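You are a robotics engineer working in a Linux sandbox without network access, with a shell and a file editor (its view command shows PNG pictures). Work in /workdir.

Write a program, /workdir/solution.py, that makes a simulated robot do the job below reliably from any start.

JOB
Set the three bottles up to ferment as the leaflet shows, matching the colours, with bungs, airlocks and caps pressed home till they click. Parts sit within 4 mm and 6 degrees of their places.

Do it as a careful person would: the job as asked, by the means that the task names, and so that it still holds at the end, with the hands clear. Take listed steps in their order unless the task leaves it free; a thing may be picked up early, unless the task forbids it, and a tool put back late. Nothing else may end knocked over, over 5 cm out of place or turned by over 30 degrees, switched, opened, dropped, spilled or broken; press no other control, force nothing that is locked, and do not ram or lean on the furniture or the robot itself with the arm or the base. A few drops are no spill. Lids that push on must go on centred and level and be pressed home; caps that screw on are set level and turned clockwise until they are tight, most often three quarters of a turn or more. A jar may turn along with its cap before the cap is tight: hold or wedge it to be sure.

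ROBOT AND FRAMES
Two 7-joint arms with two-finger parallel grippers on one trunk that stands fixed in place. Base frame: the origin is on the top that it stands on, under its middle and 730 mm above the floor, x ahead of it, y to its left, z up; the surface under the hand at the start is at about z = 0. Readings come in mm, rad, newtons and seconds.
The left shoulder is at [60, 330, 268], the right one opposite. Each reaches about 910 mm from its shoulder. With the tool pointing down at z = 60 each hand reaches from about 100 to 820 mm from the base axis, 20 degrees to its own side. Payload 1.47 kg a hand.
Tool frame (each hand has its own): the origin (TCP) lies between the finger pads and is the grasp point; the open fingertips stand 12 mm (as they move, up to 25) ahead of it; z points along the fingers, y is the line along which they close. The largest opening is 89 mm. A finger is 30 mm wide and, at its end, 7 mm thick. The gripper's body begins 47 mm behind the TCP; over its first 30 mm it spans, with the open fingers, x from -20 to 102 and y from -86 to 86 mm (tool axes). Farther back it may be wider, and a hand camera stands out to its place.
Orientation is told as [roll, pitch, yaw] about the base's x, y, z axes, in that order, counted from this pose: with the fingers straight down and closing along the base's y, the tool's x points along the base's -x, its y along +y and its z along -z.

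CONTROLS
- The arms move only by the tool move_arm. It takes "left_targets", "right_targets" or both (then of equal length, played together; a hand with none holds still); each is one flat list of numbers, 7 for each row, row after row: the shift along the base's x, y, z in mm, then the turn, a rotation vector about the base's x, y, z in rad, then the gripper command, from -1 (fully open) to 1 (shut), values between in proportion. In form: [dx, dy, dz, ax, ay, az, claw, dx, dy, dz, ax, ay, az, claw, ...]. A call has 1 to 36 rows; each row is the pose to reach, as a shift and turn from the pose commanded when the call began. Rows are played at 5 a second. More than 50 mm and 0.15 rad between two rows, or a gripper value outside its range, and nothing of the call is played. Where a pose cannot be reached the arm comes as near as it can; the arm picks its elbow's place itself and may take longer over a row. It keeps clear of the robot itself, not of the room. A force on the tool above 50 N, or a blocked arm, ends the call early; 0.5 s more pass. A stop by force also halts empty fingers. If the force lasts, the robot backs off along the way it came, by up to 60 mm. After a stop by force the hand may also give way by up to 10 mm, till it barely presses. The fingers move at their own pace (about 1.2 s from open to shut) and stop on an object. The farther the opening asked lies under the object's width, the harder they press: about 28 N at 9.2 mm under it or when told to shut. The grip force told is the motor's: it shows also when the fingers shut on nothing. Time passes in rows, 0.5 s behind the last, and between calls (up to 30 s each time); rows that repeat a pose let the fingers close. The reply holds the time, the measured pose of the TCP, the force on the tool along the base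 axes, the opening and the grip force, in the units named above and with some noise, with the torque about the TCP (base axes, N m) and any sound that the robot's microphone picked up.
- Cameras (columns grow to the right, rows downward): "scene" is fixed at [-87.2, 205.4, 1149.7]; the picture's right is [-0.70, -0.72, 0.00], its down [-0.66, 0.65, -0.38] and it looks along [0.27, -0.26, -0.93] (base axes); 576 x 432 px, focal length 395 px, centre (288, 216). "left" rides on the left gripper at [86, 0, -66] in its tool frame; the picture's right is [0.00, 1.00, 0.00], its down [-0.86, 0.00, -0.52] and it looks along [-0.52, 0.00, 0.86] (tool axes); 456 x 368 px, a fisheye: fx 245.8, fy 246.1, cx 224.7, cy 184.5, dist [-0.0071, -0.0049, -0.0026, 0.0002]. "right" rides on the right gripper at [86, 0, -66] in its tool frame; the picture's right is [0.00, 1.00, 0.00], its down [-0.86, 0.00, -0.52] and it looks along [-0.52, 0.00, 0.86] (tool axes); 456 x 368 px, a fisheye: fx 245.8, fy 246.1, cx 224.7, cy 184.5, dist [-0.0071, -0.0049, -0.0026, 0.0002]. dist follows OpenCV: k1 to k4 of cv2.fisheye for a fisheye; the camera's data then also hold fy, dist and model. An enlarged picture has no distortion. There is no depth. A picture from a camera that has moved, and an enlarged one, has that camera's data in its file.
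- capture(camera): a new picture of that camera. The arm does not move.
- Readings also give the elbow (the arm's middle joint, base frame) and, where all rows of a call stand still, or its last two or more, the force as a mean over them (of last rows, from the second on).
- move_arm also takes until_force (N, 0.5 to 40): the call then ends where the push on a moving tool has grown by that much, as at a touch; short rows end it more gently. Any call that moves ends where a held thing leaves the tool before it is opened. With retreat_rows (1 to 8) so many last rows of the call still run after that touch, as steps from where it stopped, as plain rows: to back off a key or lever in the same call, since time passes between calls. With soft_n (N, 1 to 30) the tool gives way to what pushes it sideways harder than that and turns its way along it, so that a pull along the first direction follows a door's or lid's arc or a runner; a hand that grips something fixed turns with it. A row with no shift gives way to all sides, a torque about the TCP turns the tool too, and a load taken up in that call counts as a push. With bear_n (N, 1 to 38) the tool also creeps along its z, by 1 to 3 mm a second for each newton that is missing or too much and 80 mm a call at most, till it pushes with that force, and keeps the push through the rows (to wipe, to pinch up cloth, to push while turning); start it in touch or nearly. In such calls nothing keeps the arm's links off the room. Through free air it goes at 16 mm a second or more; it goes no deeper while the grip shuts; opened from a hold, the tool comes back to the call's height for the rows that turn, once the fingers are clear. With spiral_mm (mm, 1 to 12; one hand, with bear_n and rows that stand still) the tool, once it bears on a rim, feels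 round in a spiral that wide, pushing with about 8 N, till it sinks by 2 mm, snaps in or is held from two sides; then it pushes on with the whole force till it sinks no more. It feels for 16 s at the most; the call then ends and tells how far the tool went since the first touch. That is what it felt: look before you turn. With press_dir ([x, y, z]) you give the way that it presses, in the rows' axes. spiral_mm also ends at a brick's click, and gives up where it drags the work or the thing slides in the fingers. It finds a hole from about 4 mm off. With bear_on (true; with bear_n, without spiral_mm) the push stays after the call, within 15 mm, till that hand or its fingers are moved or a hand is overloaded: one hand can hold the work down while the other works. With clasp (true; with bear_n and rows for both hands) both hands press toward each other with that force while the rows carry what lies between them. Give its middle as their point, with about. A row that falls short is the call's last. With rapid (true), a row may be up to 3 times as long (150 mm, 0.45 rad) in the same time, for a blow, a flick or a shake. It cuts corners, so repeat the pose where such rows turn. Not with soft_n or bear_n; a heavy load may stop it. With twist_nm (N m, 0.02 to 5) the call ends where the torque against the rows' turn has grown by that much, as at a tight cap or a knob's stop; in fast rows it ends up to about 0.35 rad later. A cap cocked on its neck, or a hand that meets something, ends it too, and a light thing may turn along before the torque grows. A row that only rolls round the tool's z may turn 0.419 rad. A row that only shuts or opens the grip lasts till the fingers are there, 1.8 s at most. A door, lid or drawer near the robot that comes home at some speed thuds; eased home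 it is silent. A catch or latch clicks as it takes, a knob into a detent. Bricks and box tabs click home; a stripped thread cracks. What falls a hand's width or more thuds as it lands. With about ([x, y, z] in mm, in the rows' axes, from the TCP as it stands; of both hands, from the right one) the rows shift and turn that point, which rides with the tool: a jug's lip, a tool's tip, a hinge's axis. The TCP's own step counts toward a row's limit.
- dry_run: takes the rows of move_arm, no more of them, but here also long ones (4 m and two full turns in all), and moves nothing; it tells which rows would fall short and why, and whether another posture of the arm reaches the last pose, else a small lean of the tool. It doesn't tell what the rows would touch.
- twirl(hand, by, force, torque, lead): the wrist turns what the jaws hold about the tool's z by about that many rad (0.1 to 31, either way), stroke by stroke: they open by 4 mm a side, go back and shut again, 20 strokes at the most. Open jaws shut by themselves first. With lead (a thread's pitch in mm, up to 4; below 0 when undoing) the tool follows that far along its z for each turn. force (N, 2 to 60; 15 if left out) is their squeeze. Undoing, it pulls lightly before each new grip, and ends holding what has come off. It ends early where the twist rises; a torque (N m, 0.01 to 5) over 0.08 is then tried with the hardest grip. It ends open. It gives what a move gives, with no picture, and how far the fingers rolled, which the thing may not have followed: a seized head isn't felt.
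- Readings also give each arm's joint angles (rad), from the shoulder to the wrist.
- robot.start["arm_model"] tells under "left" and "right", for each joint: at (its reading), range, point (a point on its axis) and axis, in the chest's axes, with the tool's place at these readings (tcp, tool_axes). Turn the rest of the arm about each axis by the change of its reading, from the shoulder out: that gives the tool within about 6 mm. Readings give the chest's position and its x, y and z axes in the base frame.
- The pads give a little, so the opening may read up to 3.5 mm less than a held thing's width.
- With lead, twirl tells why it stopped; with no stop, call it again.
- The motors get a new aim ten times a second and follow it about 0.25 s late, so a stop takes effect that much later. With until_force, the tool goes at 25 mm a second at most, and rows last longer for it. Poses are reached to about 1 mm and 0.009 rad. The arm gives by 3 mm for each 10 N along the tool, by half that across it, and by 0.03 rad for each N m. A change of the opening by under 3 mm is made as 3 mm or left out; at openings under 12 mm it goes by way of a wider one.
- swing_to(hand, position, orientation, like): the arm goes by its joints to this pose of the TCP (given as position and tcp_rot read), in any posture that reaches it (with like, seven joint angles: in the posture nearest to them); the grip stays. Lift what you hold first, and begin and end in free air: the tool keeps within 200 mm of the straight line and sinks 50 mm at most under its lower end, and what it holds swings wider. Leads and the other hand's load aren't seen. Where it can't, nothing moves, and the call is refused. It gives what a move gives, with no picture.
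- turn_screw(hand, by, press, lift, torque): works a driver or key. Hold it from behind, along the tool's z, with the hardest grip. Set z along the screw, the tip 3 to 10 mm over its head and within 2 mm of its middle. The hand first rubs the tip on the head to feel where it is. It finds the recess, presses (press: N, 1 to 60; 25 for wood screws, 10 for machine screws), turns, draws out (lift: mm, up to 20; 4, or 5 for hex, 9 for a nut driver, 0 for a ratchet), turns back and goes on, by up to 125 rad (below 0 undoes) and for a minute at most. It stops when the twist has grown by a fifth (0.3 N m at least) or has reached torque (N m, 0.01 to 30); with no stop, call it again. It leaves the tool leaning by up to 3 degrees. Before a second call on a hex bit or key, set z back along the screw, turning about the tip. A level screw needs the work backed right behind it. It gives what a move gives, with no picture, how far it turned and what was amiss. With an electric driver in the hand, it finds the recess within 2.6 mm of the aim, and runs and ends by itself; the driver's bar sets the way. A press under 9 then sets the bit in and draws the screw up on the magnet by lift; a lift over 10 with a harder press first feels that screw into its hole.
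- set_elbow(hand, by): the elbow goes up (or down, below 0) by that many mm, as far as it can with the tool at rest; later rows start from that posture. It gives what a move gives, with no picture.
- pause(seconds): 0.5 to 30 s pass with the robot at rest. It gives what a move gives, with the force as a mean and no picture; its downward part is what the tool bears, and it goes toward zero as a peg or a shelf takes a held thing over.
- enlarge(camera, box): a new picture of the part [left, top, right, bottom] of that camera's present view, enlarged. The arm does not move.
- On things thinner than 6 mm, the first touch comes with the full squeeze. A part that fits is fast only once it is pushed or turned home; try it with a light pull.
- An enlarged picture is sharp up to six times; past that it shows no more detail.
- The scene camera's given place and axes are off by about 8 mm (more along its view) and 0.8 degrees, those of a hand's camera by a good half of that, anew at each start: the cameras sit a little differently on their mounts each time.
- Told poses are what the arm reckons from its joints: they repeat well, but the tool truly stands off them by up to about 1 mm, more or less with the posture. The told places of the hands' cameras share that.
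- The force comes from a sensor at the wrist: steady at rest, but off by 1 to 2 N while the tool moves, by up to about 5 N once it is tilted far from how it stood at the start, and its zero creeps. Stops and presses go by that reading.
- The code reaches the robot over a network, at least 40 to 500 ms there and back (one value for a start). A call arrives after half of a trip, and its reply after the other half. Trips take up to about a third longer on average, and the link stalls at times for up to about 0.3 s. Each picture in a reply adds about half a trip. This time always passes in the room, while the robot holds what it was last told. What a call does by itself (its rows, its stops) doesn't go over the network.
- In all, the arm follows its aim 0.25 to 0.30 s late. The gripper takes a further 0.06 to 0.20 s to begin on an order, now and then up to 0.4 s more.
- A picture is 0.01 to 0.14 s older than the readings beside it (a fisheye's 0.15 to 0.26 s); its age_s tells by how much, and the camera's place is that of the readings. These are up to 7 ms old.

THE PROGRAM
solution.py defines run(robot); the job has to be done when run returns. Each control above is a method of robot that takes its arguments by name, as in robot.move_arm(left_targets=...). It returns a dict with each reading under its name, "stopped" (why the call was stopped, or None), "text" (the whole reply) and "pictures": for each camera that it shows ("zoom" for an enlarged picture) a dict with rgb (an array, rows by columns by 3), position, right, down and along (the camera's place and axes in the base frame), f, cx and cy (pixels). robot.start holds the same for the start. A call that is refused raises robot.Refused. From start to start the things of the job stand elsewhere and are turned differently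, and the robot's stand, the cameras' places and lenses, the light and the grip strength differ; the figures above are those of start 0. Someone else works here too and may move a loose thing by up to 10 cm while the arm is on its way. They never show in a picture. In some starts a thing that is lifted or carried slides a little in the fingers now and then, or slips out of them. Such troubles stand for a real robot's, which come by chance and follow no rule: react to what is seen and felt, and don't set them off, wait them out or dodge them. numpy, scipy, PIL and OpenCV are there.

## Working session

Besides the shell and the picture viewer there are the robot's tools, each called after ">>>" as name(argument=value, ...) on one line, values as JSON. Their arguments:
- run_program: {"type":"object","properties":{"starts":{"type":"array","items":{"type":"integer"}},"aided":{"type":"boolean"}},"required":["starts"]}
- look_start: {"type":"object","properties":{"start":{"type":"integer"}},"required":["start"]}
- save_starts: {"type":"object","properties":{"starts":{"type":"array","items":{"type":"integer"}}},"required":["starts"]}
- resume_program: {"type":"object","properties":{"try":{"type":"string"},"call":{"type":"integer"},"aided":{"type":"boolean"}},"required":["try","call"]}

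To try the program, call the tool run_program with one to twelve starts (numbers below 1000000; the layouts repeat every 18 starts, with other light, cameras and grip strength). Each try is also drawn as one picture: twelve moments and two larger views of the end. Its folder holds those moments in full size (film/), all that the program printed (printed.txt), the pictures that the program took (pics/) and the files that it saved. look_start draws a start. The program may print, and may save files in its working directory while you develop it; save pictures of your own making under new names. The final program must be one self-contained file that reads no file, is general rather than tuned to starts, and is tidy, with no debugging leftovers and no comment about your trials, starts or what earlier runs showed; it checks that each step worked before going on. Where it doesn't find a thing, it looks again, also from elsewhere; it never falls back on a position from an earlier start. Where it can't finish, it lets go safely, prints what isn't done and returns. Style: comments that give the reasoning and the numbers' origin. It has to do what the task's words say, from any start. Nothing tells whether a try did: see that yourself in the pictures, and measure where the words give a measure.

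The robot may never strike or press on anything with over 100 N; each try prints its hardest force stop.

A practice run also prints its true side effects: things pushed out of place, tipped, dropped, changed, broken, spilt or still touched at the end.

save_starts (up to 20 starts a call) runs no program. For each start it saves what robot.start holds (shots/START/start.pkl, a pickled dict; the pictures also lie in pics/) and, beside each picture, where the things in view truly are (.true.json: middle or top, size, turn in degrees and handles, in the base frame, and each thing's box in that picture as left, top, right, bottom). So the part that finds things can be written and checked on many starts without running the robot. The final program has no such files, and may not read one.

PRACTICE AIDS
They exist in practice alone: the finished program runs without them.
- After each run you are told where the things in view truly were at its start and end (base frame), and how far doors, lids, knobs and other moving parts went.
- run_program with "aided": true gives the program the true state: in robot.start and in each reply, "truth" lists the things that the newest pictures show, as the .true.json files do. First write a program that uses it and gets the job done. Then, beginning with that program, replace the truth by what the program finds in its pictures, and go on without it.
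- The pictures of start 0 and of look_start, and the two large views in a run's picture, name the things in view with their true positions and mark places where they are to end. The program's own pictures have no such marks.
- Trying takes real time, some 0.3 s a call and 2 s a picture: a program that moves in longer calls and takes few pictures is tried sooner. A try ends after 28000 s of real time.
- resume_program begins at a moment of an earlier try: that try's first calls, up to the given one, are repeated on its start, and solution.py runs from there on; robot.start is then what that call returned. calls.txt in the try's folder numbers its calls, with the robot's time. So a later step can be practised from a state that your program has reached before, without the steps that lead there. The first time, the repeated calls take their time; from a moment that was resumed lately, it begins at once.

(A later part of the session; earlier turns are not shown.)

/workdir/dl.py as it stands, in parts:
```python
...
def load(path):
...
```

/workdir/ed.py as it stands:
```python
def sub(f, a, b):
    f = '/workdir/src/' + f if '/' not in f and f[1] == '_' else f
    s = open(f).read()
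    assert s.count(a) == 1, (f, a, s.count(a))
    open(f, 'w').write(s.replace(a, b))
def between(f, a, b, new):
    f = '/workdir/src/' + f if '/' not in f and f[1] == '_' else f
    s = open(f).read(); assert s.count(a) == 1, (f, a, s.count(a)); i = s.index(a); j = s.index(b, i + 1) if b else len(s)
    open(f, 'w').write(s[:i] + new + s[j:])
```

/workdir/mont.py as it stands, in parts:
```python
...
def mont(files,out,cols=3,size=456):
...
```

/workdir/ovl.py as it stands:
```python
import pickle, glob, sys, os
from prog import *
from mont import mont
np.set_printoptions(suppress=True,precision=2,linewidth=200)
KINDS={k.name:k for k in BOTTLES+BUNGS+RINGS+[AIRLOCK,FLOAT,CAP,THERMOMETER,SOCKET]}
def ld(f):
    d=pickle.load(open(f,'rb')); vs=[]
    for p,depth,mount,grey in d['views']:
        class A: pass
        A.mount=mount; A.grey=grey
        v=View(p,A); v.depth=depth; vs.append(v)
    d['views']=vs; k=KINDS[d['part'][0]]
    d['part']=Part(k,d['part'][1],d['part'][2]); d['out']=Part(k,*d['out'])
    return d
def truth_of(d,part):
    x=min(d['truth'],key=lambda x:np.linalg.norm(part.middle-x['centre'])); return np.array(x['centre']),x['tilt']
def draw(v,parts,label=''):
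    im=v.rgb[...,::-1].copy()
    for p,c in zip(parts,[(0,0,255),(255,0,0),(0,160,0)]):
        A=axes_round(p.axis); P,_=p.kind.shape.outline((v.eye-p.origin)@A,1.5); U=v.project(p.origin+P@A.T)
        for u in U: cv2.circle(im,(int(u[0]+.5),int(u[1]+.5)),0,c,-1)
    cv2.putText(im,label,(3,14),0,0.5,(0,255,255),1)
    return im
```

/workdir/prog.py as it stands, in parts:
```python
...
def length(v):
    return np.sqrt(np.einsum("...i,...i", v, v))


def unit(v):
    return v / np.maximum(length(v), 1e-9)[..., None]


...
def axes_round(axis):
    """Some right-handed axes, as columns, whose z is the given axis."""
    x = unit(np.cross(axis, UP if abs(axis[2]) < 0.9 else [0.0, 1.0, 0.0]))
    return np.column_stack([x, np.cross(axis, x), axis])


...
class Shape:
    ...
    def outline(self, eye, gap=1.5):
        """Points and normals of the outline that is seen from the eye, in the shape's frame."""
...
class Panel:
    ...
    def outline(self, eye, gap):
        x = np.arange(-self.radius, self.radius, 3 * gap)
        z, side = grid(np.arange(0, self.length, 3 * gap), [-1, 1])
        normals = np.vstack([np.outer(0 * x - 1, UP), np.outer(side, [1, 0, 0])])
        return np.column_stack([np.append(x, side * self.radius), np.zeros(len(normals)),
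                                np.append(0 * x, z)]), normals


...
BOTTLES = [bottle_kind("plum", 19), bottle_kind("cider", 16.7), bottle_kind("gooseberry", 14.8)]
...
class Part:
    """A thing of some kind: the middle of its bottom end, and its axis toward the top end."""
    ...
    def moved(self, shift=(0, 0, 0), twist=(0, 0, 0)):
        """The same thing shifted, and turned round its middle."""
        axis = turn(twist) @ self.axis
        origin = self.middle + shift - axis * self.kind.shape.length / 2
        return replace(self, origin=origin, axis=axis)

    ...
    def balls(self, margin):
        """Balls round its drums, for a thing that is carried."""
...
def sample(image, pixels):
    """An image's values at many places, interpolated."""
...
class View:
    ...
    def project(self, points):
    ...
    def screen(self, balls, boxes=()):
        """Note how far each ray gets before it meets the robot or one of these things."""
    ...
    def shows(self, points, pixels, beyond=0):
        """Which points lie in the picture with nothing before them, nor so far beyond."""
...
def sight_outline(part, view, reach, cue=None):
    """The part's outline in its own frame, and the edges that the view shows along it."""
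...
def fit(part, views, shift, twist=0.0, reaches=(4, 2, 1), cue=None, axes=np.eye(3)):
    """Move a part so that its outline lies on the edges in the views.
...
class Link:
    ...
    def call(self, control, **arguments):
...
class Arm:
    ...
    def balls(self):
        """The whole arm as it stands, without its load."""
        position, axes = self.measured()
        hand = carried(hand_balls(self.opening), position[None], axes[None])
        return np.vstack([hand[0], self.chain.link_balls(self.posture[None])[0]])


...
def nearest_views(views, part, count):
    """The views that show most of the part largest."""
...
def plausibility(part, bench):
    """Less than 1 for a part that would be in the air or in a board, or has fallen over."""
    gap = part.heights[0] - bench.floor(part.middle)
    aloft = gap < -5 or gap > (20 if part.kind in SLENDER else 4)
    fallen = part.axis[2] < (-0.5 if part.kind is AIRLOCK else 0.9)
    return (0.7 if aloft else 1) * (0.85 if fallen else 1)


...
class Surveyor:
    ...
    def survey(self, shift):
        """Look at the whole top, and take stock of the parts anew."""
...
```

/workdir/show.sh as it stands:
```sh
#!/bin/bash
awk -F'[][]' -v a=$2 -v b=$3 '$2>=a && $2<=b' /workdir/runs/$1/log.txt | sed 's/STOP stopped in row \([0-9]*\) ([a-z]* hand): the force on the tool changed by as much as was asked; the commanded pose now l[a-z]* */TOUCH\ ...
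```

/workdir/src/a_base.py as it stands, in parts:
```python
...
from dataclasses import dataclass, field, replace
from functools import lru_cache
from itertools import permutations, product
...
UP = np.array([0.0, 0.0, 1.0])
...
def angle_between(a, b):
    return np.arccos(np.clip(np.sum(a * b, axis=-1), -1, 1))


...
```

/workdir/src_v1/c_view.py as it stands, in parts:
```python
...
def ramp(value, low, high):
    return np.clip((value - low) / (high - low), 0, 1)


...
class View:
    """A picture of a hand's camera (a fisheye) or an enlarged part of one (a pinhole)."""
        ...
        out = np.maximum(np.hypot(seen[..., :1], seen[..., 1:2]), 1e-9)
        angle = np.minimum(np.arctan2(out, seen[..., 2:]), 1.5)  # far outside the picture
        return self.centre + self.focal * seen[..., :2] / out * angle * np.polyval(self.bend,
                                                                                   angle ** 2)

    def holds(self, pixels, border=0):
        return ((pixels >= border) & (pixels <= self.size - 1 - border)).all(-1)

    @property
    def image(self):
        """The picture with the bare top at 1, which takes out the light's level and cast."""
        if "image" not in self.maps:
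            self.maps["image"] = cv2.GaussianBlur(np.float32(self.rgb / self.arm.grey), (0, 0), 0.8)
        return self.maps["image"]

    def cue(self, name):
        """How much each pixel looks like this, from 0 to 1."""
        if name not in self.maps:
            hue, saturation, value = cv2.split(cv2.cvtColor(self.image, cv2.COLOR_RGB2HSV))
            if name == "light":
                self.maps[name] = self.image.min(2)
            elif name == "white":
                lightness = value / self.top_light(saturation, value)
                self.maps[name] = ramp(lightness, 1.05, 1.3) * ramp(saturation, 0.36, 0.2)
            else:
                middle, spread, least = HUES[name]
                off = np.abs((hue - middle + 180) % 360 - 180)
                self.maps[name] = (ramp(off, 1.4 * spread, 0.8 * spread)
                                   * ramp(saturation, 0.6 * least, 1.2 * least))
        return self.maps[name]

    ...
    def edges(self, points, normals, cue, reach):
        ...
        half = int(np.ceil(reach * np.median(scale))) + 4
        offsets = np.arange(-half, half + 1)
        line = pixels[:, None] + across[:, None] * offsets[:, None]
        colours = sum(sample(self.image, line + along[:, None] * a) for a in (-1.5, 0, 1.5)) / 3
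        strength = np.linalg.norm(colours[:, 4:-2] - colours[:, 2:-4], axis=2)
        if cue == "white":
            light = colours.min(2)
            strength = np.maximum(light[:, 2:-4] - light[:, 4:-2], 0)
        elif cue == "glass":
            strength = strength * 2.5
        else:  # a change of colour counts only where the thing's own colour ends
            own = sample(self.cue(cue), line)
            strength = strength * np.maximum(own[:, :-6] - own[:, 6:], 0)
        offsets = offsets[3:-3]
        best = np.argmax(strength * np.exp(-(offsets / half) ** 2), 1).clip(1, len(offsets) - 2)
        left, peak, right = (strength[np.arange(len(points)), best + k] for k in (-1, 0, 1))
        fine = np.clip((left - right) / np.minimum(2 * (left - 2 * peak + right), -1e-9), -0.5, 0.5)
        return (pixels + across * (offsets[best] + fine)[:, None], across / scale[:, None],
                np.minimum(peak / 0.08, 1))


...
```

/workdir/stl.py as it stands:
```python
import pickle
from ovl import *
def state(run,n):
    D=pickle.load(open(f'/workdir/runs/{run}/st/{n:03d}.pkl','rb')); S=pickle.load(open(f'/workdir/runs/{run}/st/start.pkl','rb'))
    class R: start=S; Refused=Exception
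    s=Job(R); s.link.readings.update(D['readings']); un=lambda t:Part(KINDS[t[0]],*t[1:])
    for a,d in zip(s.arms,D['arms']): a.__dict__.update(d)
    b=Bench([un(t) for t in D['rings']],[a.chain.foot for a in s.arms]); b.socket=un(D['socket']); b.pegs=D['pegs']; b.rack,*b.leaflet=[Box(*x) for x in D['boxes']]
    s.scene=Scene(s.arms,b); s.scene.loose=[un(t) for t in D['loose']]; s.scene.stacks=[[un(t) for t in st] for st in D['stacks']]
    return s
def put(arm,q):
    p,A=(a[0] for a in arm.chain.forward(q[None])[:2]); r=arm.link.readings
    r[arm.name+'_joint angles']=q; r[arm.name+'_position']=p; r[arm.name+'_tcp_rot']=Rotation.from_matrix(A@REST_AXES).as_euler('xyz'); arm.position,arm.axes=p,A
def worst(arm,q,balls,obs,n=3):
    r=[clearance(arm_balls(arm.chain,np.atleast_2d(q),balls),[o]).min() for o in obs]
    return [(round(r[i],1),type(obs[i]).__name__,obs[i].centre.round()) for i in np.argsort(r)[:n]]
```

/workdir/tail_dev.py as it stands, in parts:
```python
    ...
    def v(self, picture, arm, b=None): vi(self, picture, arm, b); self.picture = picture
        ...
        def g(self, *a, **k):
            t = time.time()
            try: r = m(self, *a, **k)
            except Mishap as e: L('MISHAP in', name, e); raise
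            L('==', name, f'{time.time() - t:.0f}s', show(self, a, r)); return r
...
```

```bash
cd /workdir && cat mont.py; ls runs/020_start215/ov | grep -E "^4(5[5-9]|6)" | grep jpg; python3 - <<'EOF'
import cv2,numpy as np
from mont import mont
R='runs/020_start215/ov/'
import glob
fs=[f for n in ('457','461','466','468') for f in sorted(glob.glob(R+n+'*airlock.jpg'))]
print(fs)
ims=[cv2.imread(f) for f in fs]
cv2.imwrite('v/m.png',np.hstack([cv2.resize(i,(400,400)) for i in ims[:4]]))
EOF
./show.sh 020_start215 440 455 200 | grep -v review
```

```text
import sys, cv2, numpy as np, glob, os
def mont(files,out,cols=3,size=456):
    ims=[]
    for f in files:
        im=cv2.imread(f) if isinstance(f,str) else f
        s=size/max(im.shape[:2]); im=cv2.resize(im,None,fx=s,fy=s,interpolation=cv2.INTER_AREA if s<1 else cv2.INTER_CUBIC)
        c=np.zeros((size,size,3),np.uint8); c[:im.shape[0],:im.shape[1]]=im[:size,:size]
        if isinstance(f,str): cv2.putText(c,os.path.basename(f)[:-4],(3,14),0,0.5,(0,255,255),1)
        ims.append(c)
    while len(ims)%cols: ims.append(np.zeros_like(ims[0]))
    cv2.imwrite(out,np.vstack([np.hstack(ims[i:i+cols]) for i in range(0,len(ims),cols)]))
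if __name__=='__main__':
    mont(sys.argv[4:],sys.argv[1],int(sys.argv[2]),int(sys.argv[3]))
457_fetch_airlock.jpg
457_fetch_airlock_b.jpg
461_e_load_airlock.jpg
461_e_load_airlock_b.jpg
466_e_load_airlock.jpg
466_e_load_airlock_b.jpg
466_e_seat_bung.jpg
468_e_load_airlock.jpg
468_e_load_airlock_b.jpg
468_e_seat_bung.jpg
['runs/020_start215/ov/457_fetch_airlock.jpg', 'runs/020_start215/ov/461_e_load_airlock.jpg', 'runs/020_start215/ov/466_e_load_airlock.jpg', 'runs/020_start215/ov/468_e_load_airlock.jpg']
[440] L move [ -0.4 0.4 -36.3] rot 0.2 uf=6 at [285.4 15. 33.2] w=40.8 g=0.0 F=[-1.2, 0.6, 0.5] 
[441] L move [0. 0. 0.] at [285.8 15.5 33.3] w=32.0 g=24.8 F=[-0.9, 1.0, 0.8] 
[442] L move [ 0. 0. 88.6] at [286.2 14.9 122.3] w=32.0 g=24.5 F=[-0.8, 0.9, 0.2] 
[443] FIT measure_load airlock sup 0.98 d=[-0.6 0.6 0. ] dang=0.0 o=[225.8 12.6 104.9] tilt=90.1 | vs airlock [ 0.2 0.4 -0.1] tilt 91
[443] FIT measure_load airlock sup 0.97 d=[-0.9 0.6 0.3] dang=0.2 o=[225.5 12.6 105.4] tilt=90.3 | vs airlock [-0. 0.4 0.2] tilt 91
[443] == fetch 23s True
[444] L swing to [286.9 15.2 330. ] at [286.9 15.4 330.1] w=32.0 g=24.4 F=[-0.8, 0.7, 0.0] 
[445] L swing to [563.7 150.6 330. ] at [563.9 151.7 330.2] w=32.0 g=24.2 F=[-0.5, 0.7, 0.2] 
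[446] L swing to [563.7 150.6 159. ] at [564. 150.7 159.1] w=32.0 g=23.9 F=[-1.1, 0.7, 0.6] 
[447] L move [0. 0. 0.] at [563.8 150.8 159. ] w=32.0 g=24.4 F=[-1.0, 0.7, 0.4] 
[448] FIT measure_load airlock sup 0.92 d=[ 0.8 -0.4 0.1] dang=0.0 o=[581.6 92.4 141.6] tilt=89.9 | vs airlock [ 0.4 -0.7 0.7] tilt 90
[448] FIT measure_load airlock sup 0.92 d=[ 0.9 -0.8 0.6] dang=0.4 o=[581.7 92. 142.4] tilt=90.3 | vs airlock [ 0.5 -1.1 1.2] tilt 90
[449] L move [ -0.3 0.8 -90.6] at [563.6 151.9 68.2] w=32.0 g=24.6 F=[-0.9, 0.6, 0.5] 
[450] L move [ -0.1 -0.3 -38.8] uf=4 at [563.6 151.1 33.1] w=32.0 g=24.5 F=[-0.8, 0.7, 1.2] TOUCH10 
[452] L move [ 0. 0. 125.9] at [562.8 151. 159.1] w=40.8 g=0.1 F=[-1.0, 0.9, 0.6] 
[452] == set_down 11s None
[452] == next_move 0s left airlock [570.2 129.6 15.8] -> 1 [390.8 99.8 201.5] cost 7.7 head/tilt [array([-73., 45.]), array([-165., -45.])] contact 60 hc 0.0
[453] L swing to [560.3 162.1 126.1] at [560.4 162.7 126.6] w=40.8 g=0.0 F=[0.4, 0.3, 0.2] 
```

View /workdir/v/m.png

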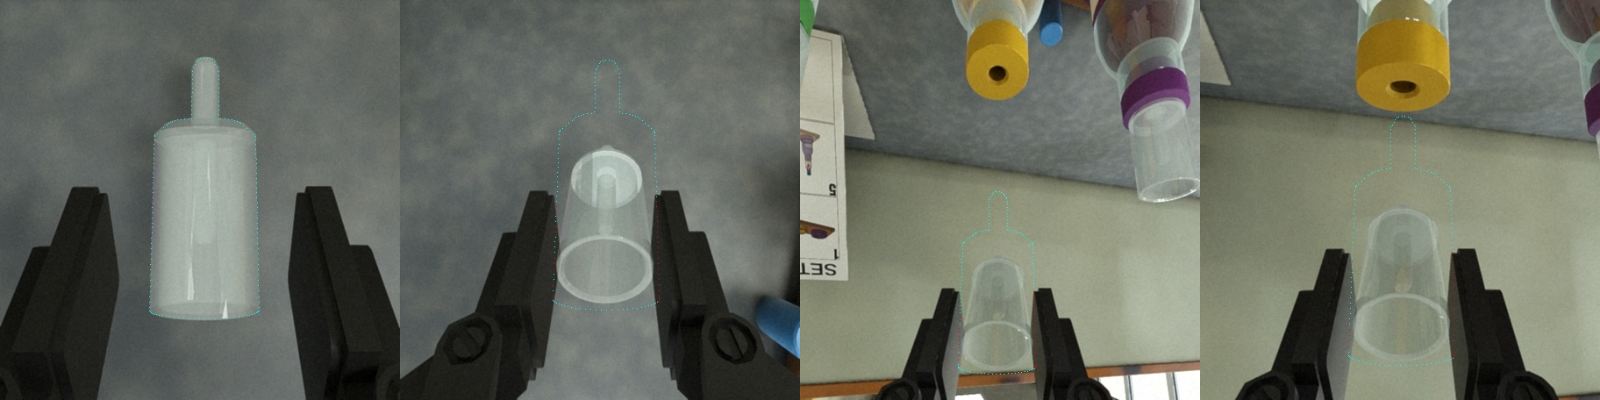

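```bash
cd /workdir && cat > t14.py <<'EOF'
from ovl import *
import re
def peaks(part,v,reach,along_n):
    axes=axes_round(part.axis); gap=max(1.5,1.5*length(v.eye-part.middle)/v.focal[0])
    P,N=part.kind.shape.outline((v.eye-part.origin)@axes,gap); P=part.origin+P@axes.T; N=N@axes.T
    s=v.shows(P,v.project(P)); P,N=P[s],N[s]
    px=v.project(P); T=unit(np.cross(N,P-v.eye)); al=unit(v.project(P+.1*T)-px); ac=al[:,::-1]*[1,-1]
    scale=np.median(np.abs(np.sum((v.project(P+.1*N)-px)*ac,1)*10))
    half=int(np.ceil(reach*scale))+1; off=np.arange(-half,half+1)
    line=px[:,None]+ac[:,None]*off[:,None]
    col=np.mean([sample(v.image,line+al[:,None]*a) for a in along_n],0)
    return np.linalg.norm(col[:,2:]-col[:,:-2],axis=2).max(1),scale
for f in ['020_start215/ov/461_e_load_airlock','020_start215/ov/466_e_load_airlock','020_start215/ov/443_e_load_airlock']+[g[5:-4] for r in (0,200,202,205,215) for g in sorted(glob.glob(f'runs/020_start{r}/ov/*e_load_airlock.pkl'))[-2:]]+[g[5:-4] for r in (0,200,202,205,215) for g in sorted(glob.glob(f'runs/020_start{r}/ov/*fetch_bottle.pkl'))[-1:]]:
    d=ld('runs/'+f+'.pkl'); v=d['views'][-1]; p=d['out']
    im=v.image; g=np.median(np.linalg.norm(im[:,2:]-im[:,:-2],axis=2))
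    out=[]
    for al in ((-1.5,0,1.5),np.arange(-6,7,1.5)):
        a,sc=peaks(p,v,0.8,al); b,_=peaks(p.moved(v.axes@[9,9,0]),v,0.8,al)
        out.append(f"true {np.percentile(a,[10,25,50,75])/g} false {np.percentile(b,[25,50,75])/g}")
    print(f[4:],f'grain {g:.4f} px/mm {sc:.1f}',*out)
EOF
OMP_NUM_THREADS=1 python3 t14.py | sed 's/  */ /g'
```

```text
start215/ov/461_e_load_airlock grain 0.0242 px/mm 3.6 true [0.99 1.26 1.62 2.31] false [1.18 1.64 2.36] true [0.64 0.87 1.16 1.93] false [0.89 1.2 1.75]
start215/ov/466_e_load_airlock grain 0.0273 px/mm 2.6 true [ 0.73 0.95 1.39 12.08] false [1.03 1.39 2.98] true [ 0.63 0.75 0.95 11.48] false [0.67 0.99 2.25]
start215/ov/443_e_load_airlock grain 0.0273 px/mm 4.4 true [ 7.51 9.28 13.98 21.06] false [1.44 2.12 3.14] true [ 7.33 9.31 13.03 20.56] false [1.07 1.65 2.54]
start0/ov/370_e_load_airlock grain 0.0290 px/mm 2.5 true [ 3.88 5. 7.35 14.05] false [1.01 1.72 4.84] true [ 3.42 4.61 6.75 10.65] false [0.92 1.38 4.41]
start0/ov/372_e_load_airlock grain 0.0307 px/mm 3.4 true [ 4.11 5.56 7.75 12.78] false [1.05 2.18 5.99] true [ 3.18 5.08 7.14 10.8 ] false [0.96 1.97 5.91]
start200/ov/480_e_load_airlock grain 0.0205 px/mm 2.7 true [ 8. 10.8 15.68 23.28] false [1.26 2.65 5.51] true [ 7.1 9.7 14.27 21.82] false [1.23 2.31 4.09]
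start200/ov/482_e_load_airlock grain 0.0172 px/mm 3.5 true [ 6.44 11.21 18.78 24.72] false [0.96 1.74 4.29] true [ 5.68 10.27 15.91 24.17] false [0.87 1.81 3.89]
start202/ov/354_e_load_airlock grain 0.0338 px/mm 2.6 true [ 3.69 8.7 15.25 18.66] false [0.99 1.59 5.33] true [ 2.6 8.45 14.43 17.67] false [0.79 1.25 4.5 ]
start202/ov/356_e_load_airlock grain 0.0291 px/mm 3.6 true [ 2.57 4.96 13.79 18.77] false [1.09 1.54 4.25] true [ 2.26 3.54 12.86 17.97] false [0.84 1.18 4.12]
start205/ov/676_e_load_airlock grain 0.0152 px/mm 8.1 true [36.5 42.37 54.64 72.81] false [ 1.65 5.35 14.57] true [36.76 44.4 53.17 71.24] false [1.36 3.49 8.97]
start205/ov/678_e_load_airlock grain 0.0149 px/mm 8.1 true [40.09 44.53 52.41 69.57] false [ 3.39 6.75 16.43] true [37.36 43.35 51.57 68.89] false [ 2.54 4.31 11.1 ]
start215/ov/547_e_load_airlock grain 0.0364 px/mm 2.8 true [ 5.62 11.1 19.02 25.74] false [1.34 2.38 8.69] true [ 5.28 10.94 17.21 23.26] false [0.92 2.13 8.55]
start215/ov/549_e_load_airlock grain 0.0313 px/mm 3.6 true [ 5.36 13.15 19.91 28.28] false [1.14 1.73 3.84] true [ 6.53 12.63 19.21 24.97] false [0.86 1.57 3.56]
start0/ov/199_fetch_bottle grain 0.0200 px/mm 3.7 true [ 6.64 9.85 20.29 33.28] false [1.29 1.89 3.07] true [ 6.8 9.78 20.26 32.76] false [0.99 1.64 2.92]
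start200/ov/282_fetch_bottle grain 0.0177 px/mm 3.0 true [ 9.93 21.56 34.75 55.89] false [1.65 2.92 7.05] true [ 9. 21.02 33.07 56.15] false [1.42 2.57 6.53]
start202/ov/158_fetch_bottle grain 0.0260 px/mm 2.8 true [ 4.04 8.87 15.14 27.18] false [1.19 1.9 3.5 ] true [ 3.75 8.28 15.01 26.96] false [0.94 1.49 3.04]
start205/ov/303_fetch_bottle grain 0.0169 px/mm 3.3 true [ 8.5 19.5 28.92 47.83] false [1.18 2.06 5.42] true [ 8.52 18.05 27.4 45.92] false [1.03 1.71 4.99]
start215/ov/171_fetch_bottle grain 0.0288 px/mm 2.8 true [ 5.04 8. 13.56 30.1 ] false [1.39 2.24 3.47] true [ 4.81 7.9 13.96 28.49] false [1.12 1.93 3.27]
```

```bash
cd /workdir && python3 - <<'EOF'
from ed import *
C='c_view.py'
sub(C, '''        elif cue == "glass":
            strength = strength * 2.5
        else:''', '''        elif cue != "glass":''')
sub(C, '''        return (pixels + across * (offsets[best] + fine)[:, None], across / scale[:, None],
                np.minimum(peak / 0.08, 1))
''', '''        # Grain alone peaks at twice its median; the faintest edges of glass reach four times.
        weight = ramp(peak / self.grain, 2.2, 5) if cue == "glass" else ramp(peak, 0, 0.08)
        return pixels + across * (offsets[best] + fine)[:, None], across / scale[:, None], weight
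''')
between(C, '    @property\n    def image(self):', '    def cue(', '''    @cached_property
    def image(self):
        """The picture with the bare top at 1, which takes out the light's level and cast."""
        return cv2.GaussianBlur(np.float32(self.rgb / self.arm.grey), (0, 0), 0.8)

    @cached_property
    def grain(self):
        """The usual change of colour over two pixels, in the picture's middle."""
        middle = self.image[40:-40:2, 40:-40]
        return np.median(length(middle[:, 2:] - middle[:, :-2])) + 0.002

''')
sub('a_base.py', 'import lru_cache', 'import cached_property, lru_cache')
EOF
python3 build.py; cat > sv.py <<'EOF'
# offline re-survey: sv.py run call(of the survey's end)
from stl import *
import time
NAME={'airlock':'airlock','float':'airlock float','cap':'dust cap','plum bottle':'plum wine bottle','gooseberry bottle':'gooseberry wine bottle'}
def resurvey(run,n):
    s=state(run,n); fs=sorted(f for f in glob.glob(f'runs/{run}/st/sweep*.pkl') if int(f[-7:-4])<=n)[-2:]
    sw=[]; s.truth=[]
    for f,a in zip(fs,s.arms):
        d=pickle.load(open(f,'rb')); sw.append([View(p,a,b) for p,b in d['views']]); s.truth+=d['truth']
    s.views=sum(sw,[]); it=iter(sw)
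    s.travel=lambda *a:None; s.sweep=lambda a,sh:next(it)
    return s
if __name__=='__main__':
    import prog
    s=resurvey(sys.argv[1],int(sys.argv[2])); m=prog.measure
    def mm(part,views,bench,*a):
        r=m(part,views,bench,*a)
        if len(sys.argv)>3 and sys.argv[3] in part.kind.name: print('   ',part.kind.name,part.middle,part.axis,'->',r[0].middle,r[0].axis,round(r[1],2),plausibility(r[0],bench))
        return r
    prog.measure=mm
    t=time.time(); s.survey(0); print('%.0fs'%(time.time()-t))
    for p in s.scene.loose: print(p.kind.name,p.middle.round(),round(np.degrees(angle_between(p.axis,UP))),round(m(p,nearest_views(s.views,p,5),s.scene.bench)[1],2))
EOF
ls runs/020_start205/st/ | tr '\n' ' '; OMP_NUM_THREADS=1 python3 sv.py 020_start205 234 c
```

```text
108.pkl 129.pkl 148.pkl 167.pkl 234.pkl 293.pkl 321.pkl 340.pkl 345.pkl 371.pkl 375.pkl 397.pkl 404.pkl 431.pkl 438.pkl 459.pkl 466.pkl 523.pkl 580.pkl 636.pkl 657.pkl 683.pkl 690.pkl 715.pkl 735.pkl 759.pkl 780.pkl 786.pkl 810.pkl 815.pkl 863.pkl 889.pkl 894.pkl 919.pkl start.pkl sweep213.pkl sweep234.pkl sweep273.pkl sweep293.pkl sweep502.pkl sweep523.pkl sweep560.pkl sweep580.pkl sweep616.pkl sweep636.pkl sweep842.pkl sweep863.pkl     cider bottle [168. 123.  75.] [0. 0. 1.] -> [165.5  124.75  74.97] [ 0. -0.  1.] 0.47 1
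    cider bottle [174. 117.  93.] [0. 0. 1.] -> [173.35 119.98  93.02] [0. 0. 1.] 0.26 0.7
    cider bottle [396.  -9.  75.] [0. 0. 1.] -> [393.02  -7.64  75.08] [ 0. -0.  1.] 0.37 0.7
    cider bottle [393. -12.  93.] [0. 0. 1.] -> [392.   -10.11  92.74] [ 0. -0.  1.] 0.27 1
    cider bottle [189.  96.  75.] [0. 0. 1.] -> [190.23  96.24  75.01] [-0. -0.  1.] 0.08 1
    cider bottle [195. 102.  93.] [0. 0. 1.] -> [197.45 102.84  93.08] [-0.  0.  1.] 0.07 0.7
    cider bottle [186.  93.  75.] [0. 0. 1.] -> [185.48  93.69  75.01] [-0. -0.  1.] 0.06 1
    cider bottle [186.  93.  93.] [0. 0. 1.] -> [186.07  92.08  93.08] [-0. -0.  1.] 0.11 0.7
    cider bottle [201. 114.  75.] [0. 0. 1.] -> [198.55 116.11  75.05] [0. 0. 1.] 0.1 1
    cider bottle [201. 114.  93.] [0. 0. 1.] -> [199.9  115.22  92.93] [0. 0. 1.] 0.12 0.7
    cider bottle [408.  24.  75.] [0. 0. 1.] -> [405.1   21.82  75.02] [0. 0. 1.] 0.21 0.7
    cider bottle [402.  27.  93.] [0. 0. 1.] -> [402.59  24.73  93.07] [-0.  0.  1.] 0.18 1
    cap [ 495.  -114.     7.5] [0. 0. 1.] -> [ 493.93 -114.22    7.02] [-0. -0.  1.] 0.76 1
    cap [ 495.  -120.    19.3] [0. 1. 0.] -> [ 493.59 -118.33   19.06] [-0.01  1.   -0.  ] 0.39 0.85
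    cap [ 495.  -120.    19.3] [-0. -1. -0.] -> [ 493.59 -118.72   19.07] [ 0. -1.  0.] 0.37 0.85
    cap [ 492.  -111.    25.5] [0. 0. 1.] -> [ 493.65 -114.74   25.03] [-0. -0.  1.] 0.48 0.7
    cap [ 492.  -108.    37.3] [0. 1. 0.] -> [ 493.48 -110.85   19.41] [-0.02  0.97  0.26] 0.51 0.85
    cap [ 492.  -108.    37.3] [-0. -1. -0.] -> [ 493.45 -110.97   19.55] [ 0.03 -0.97 -0.25] 0.51 0.85
    cap [ 477.  -300.     7.5] [0. 0. 1.] -> [ 475.96 -298.58    7.46] [0. 0. 1.] 0.92 1
    cap [ 477.  -303.    19.3] [0. 1. 0.] -> [ 475.12 -296.57   19.09] [-0.04  1.    0.  ] 0.44 0.85
    cap [ 477.  -303.    19.3] [-0. -1. -0.] -> [ 475.08 -296.68   19.06] [ 0.07 -1.   -0.  ] 0.45 0.85
    cap [ 474.  -294.    25.5] [0. 0. 1.] -> [ 475.35 -296.68   25.14] [ 0. -0.  1.] 0.49 0.7
    cap [ 474.  -288.    37.3] [-0.71  0.71  0.  ] -> [ 473.95 -291.29   24.57] [-0.6   0.76  0.24] 0.54 0.595
    cap [ 474.  -288.    37.3] [ 0.71 -0.71 -0.  ] -> [ 473.65 -291.46   25.36] [ 0.62 -0.75 -0.24] 0.52 0.595
    cap [ 474.  -273.    19.3] [0.71 0.71 0.  ] -> [ 474.56 -284.8    19.44] [ 0.61  0.79 -0.  ] 0.29 0.85
    cap [ 474.  -273.    19.3] [-0.71 -0.71 -0.  ] -> [ 474.23 -284.63   19.44] [-0.6 -0.8  0. ] 0.29 0.85
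    cap [ 471.  -273.    25.5] [0. 0. 1.] -> [ 472.27 -281.36   25.48] [ 0. -0.  1.] 0.14 0.7
    cap [ 471.  -273.    37.3] [0.71 0.71 0.  ] -> [ 473.8  -288.07   28.85] [0.55 0.8  0.24] 0.47 0.595
    cap [ 471.  -273.    37.3] [-0.71 -0.71 -0.  ] -> [ 474.16 -287.19   29.77] [-0.59 -0.78 -0.2 ] 0.45 0.595
    cap [480.  -93.   19.3] [1. 0. 0.] -> [ 489.94 -104.52   19.16] [ 0.89 -0.46 -0.  ] 0.28 0.85
    cap [480.  -93.   19.3] [-1. -0. -0.] -> [ 489.54 -104.33   19.16] [-0.9   0.43  0.  ] 0.27 0.85
    cap [486.  -90.   25.5] [0. 0. 1.] -> [ 492.13 -101.93   25.39] [-0. -0.  1.] 0.23 0.7
    cap [480.  -93.   37.3] [1. 0. 0.] -> [ 489.94 -104.52   19.16] [ 0.89 -0.46 -0.  ] 0.28 0.85
    cap [480.  -93.   37.3] [-1. -0. -0.] -> [ 489.54 -104.33   19.16] [-0.9   0.43  0.  ] 0.27 0.85
    cap [ 462.  -264.    37.3] [1. 0. 0.] -> [ 469.93 -279.6    19.26] [ 0.96 -0.29 -0.  ] 0.13 0.85
    cap [ 462.  -264.    37.3] [-1. -0. -0.] -> [ 469.72 -278.04   19.29] [-0.96  0.28  0.  ] 0.11 0.85
    cap [390.   69.   19.3] [0. 1. 0.] -> [391.26  72.82  37.26] [-0.08  1.    0.  ] 0.34 0.85
    cap [390.   69.   19.3] [-0. -1. -0.] -> [391.3   72.87  37.25] [ 0.09 -1.   -0.  ] 0.34 0.85
    cap [387.   66.   37.3] [0. 1. 0.] -> [389.56  72.14  38.52] [-0.    1.    0.02] 0.3 0.85
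    cap [387.   66.   37.3] [-0. -1. -0.] -> [388.04  72.63  37.32] [-0.04 -1.   -0.  ] 0.32 0.85
    cap [ 489.  -321.     7.5] [0. 0. 1.] -> [ 482.39 -309.61    7.27] [ 0. -0.  1.] 0.26 1
    cap [ 489.  -276.    19.3] [1. 0. 0.] -> [ 479.91 -282.03   19.26] [ 0.9   0.43 -0.  ] 0.2 0.85
    cap [ 489.  -276.    19.3] [-1. -0. -0.] -> [ 480.47 -283.58   19.27] [-0.91 -0.42  0.  ] 0.22 0.85
    cap [ 483.  -270.    25.5] [0. 0. 1.] -> [ 479.93 -276.97   25.49] [-0.  0.  1.] 0.07 0.7
    cap [ 483.  -270.    37.3] [1. 0. 0.] -> [ 477.05 -281.95   19.29] [ 0.82  0.57 -0.  ] 0.22 0.85
    cap [ 483.  -270.    37.3] [-1. -0. -0.] -> [ 477.71 -283.06   19.29] [-0.82 -0.57  0.  ] 0.24 0.85
    airlock [519.  -21.   38.5] [ 0.  0. -1.] -> [518.5  -20.72  38.62] [ 0. -0. -1.] 0.23 0.85
    airlock [522. -24.  16.] [-0.87 -0.5   0.  ] -> [521.22 -24.49  16.  ] [-0.87 -0.5  -0.  ] 0.45 1
    airlock [502.95 -35.    16.  ] [ 0.87  0.5  -0.  ] -> [500.13 -35.73  15.77] [ 0.89  0.46 -0.  ] 0.61 1
    airlock [516. -21.  34.] [-0.87 -0.5   0.  ] -> [519.29 -22.08  16.01] [-0.88 -0.47  0.  ] 0.43 1
    airlock [496.95 -32.    34.  ] [ 0.87  0.5  -0.  ] -> [498.85 -33.88  15.89] [ 0.85  0.53 -0.  ] 0.61 1
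    airlock [ 204.  -324.    38.5] [0. 0. 1.] -> [ 197.57 -328.45   38.43] [ 0. -0.  1.] 0.26 1
    airlock [ 198.  -330.    38.5] [ 0.  0. -1.] -> [ 202.77 -330.54   38.34] [-0.  0. -1.] 0.34 0.85
    airlock [ 192. -336.   16.] [ 0.17 -0.98  0.  ] -> [ 197.71 -332.1    28.87] [ 0.27 -0.96 -0.01] 0.59 1
    airlock [ 195.82 -357.67   16.  ] [-0.17  0.98 -0.  ] -> [ 205.46 -353.94   31.22] [-0.27  0.96  0.01] 0.81 1
    airlock [ 204.  -324.    56.5] [ 0.  0. -1.] -> [ 203.04 -330.1    56.6 ] [-0.  0. -1.] 0.3 0.85
    airlock [ 198. -330.   34.] [ 0.34 -0.94  0.  ] -> [ 198.04 -331.91   29.49] [ 0.26 -0.96 -0.03] 0.59 1
    airlock [ 205.52 -350.67   34.  ] [-0.34  0.94 -0.  ] -> [ 205.04 -353.88   32.42] [-0.29  0.96  0.04] 0.79 1
    airlock [234.   27.   38.5] [ 0.  0. -1.] -> [230.3   24.22  38.49] [ 0.  0. -1.] 0.39 0.85
    airlock [231.  24.  16.] [-0.5  -0.87  0.  ] -> [230.44  25.59  15.52] [-0.44 -0.9  -0.  ] 0.37 1
    airlock [220.     4.95  16.  ] [ 0.5   0.87 -0.  ] -> [220.9    4.4   15.52] [ 0.41  0.91 -0.  ] 0.56 1
    airlock [237.   21.   56.5] [ 0.  0. -1.] -> [232.39  23.08  56.41] [ 0.  0. -1.] 0.25 0.85
    airlock [234.  24.  34.] [-0.34 -0.94  0.  ] -> [233.95  25.26  15.88] [-0.42 -0.91  0.  ] 0.37 1
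    airlock [226.48   3.33  34.  ] [ 0.34  0.94 -0.  ] -> [223.16   3.62  15.87] [ 0.48  0.88 -0.  ] 0.59 1
16s
cider bottle [166. 125.  75.] 0 0.4
purple bung [267. 350.  15.] 0 0.88
yellow bung [153. -84.  15.] 0 0.72
green bung [575.  13.  15.] 0 0.88
float [ 283. -351.   24.] 0 0.86
float [ 170. -273.   23.] 0 0.85
float [294. 149.  24.] 0 0.68
cap [ 476. -299.    7.] 0 0.92
cap [ 494. -114.    7.] 0 0.78
cap [ 474. -288.   29.] 76 0.3
thermometer [ 364. -446.   83.] 0 0.69
airlock [ 205. -354.   31.] 90 0.81
airlock [500. -36.  16.] 90 0.61
airlock [223.   4.  16.] 90 0.58
```

```bash
cd /workdir && cat > t15.py <<'EOF'
from sv import *
s=resurvey('020_start205',234); s.survey(0)
for v in s.views: v.screen([p.balls(3) for p in sum(s.scene.stacks,[])],s.scene.bench.leaflet)
ims=[]
for p in (Part(BOTTLES[1],np.array([165.5,124.8,0])),Part(BOTTLES[1],np.array([392,-10,18.]))):
  for v in nearest_views(s.views,p,5):
    u=v.project(p.middle).astype(int); im=cv2.resize(v.rgb[...,::-1],None,fx=3,fy=3,interpolation=cv2.INTER_CUBIC)
    r=sight_outline(p,v,1)
    if r:
      for q,w in zip(v.project(r[0]),r[3]): cv2.circle(im,tuple(((q+.5)*3).astype(int)),0,(0,int(255*w),int(255*(1-w))),-1)
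    im=cv2.copyMakeBorder(im,160,160,160,160,0)[u[1]*3:u[1]*3+320,u[0]*3:u[0]*3+320].copy()
    cv2.putText(im,'%.2f g%.3f'%(fit(p,[v],.01,0,(1,))[1],v.grain),(3,14),0,.5,(0,255,255)); ims.append(im)
mont(ims,'v/m.png',5,320)
EOF
OMP_NUM_THREADS=1 python3 t15.py
```

```text
(no output)
```

View /workdir/v/m.png

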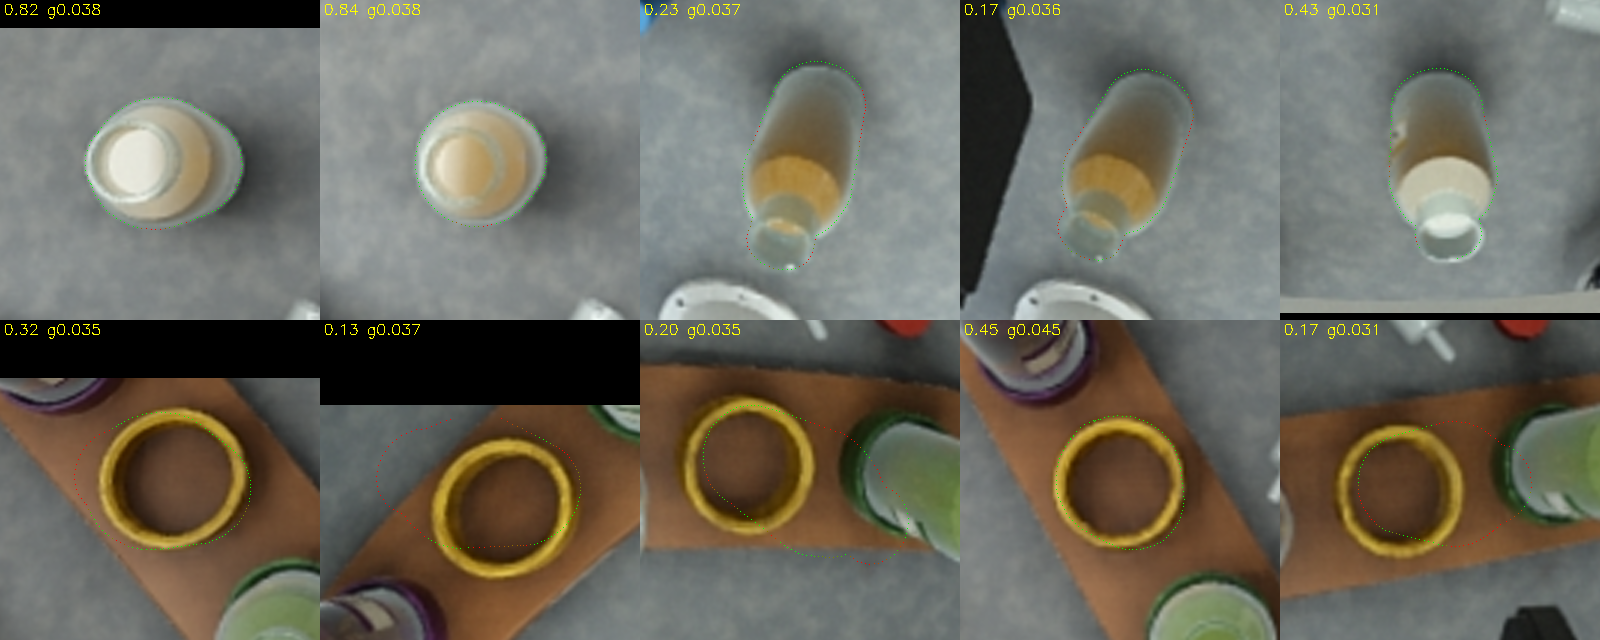

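```bash
cd /workdir && cat >> t15.py <<'EOF'
print([x['centre'] for x in s.truth if 'cider' in x['name']])
p=Part(BOTTLES[1],np.array([165.5,124.8,0]))
for v in nearest_views(s.views,p,8):
    r=fit(p,[v],(5,5,.3),0); print(v.arm.name,v.eye.round(),r[0].origin,round(r[1],2))
EOF
OMP_NUM_THREADS=1 python3 t15.py; grep "cider" runs/020_start205/log.txt | grep "FIT fetch" | tail -1 | cut -c1-200
```

```text
[[166.0, 125.0, 75.0], [166.0, 125.0, 75.0]]
right [230. 113. 434.] [165.65 124.63   0.01] 0.84
right [211. 137. 457.] [165.91 124.78  -0.1 ] 0.87
left [290. -72. 433.] [163.6  127.     0.05] 0.47
left [ 248. -114.  451.] [163.54 127.1    0.05] 0.41
left [409. 110. 465.] [162.21 124.47  -0.07] 0.62
left [462. 142. 433.] [162.98 125.01  -0.06] 0.52
right [436. -75. 434.] [163.47 126.14  -0.02] 0.44
right [397. -77. 472.] [163.73 126.63  -0.03] 0.36
[303]   FIT fetch cider bottle sup 0.84 d=[-0.  -0.3  0.1] dang=0.0 o=[165.  125.1   0.3] tilt=0.0 | vs cider bottle [-1.   0.1  0.3] tilt 0
```

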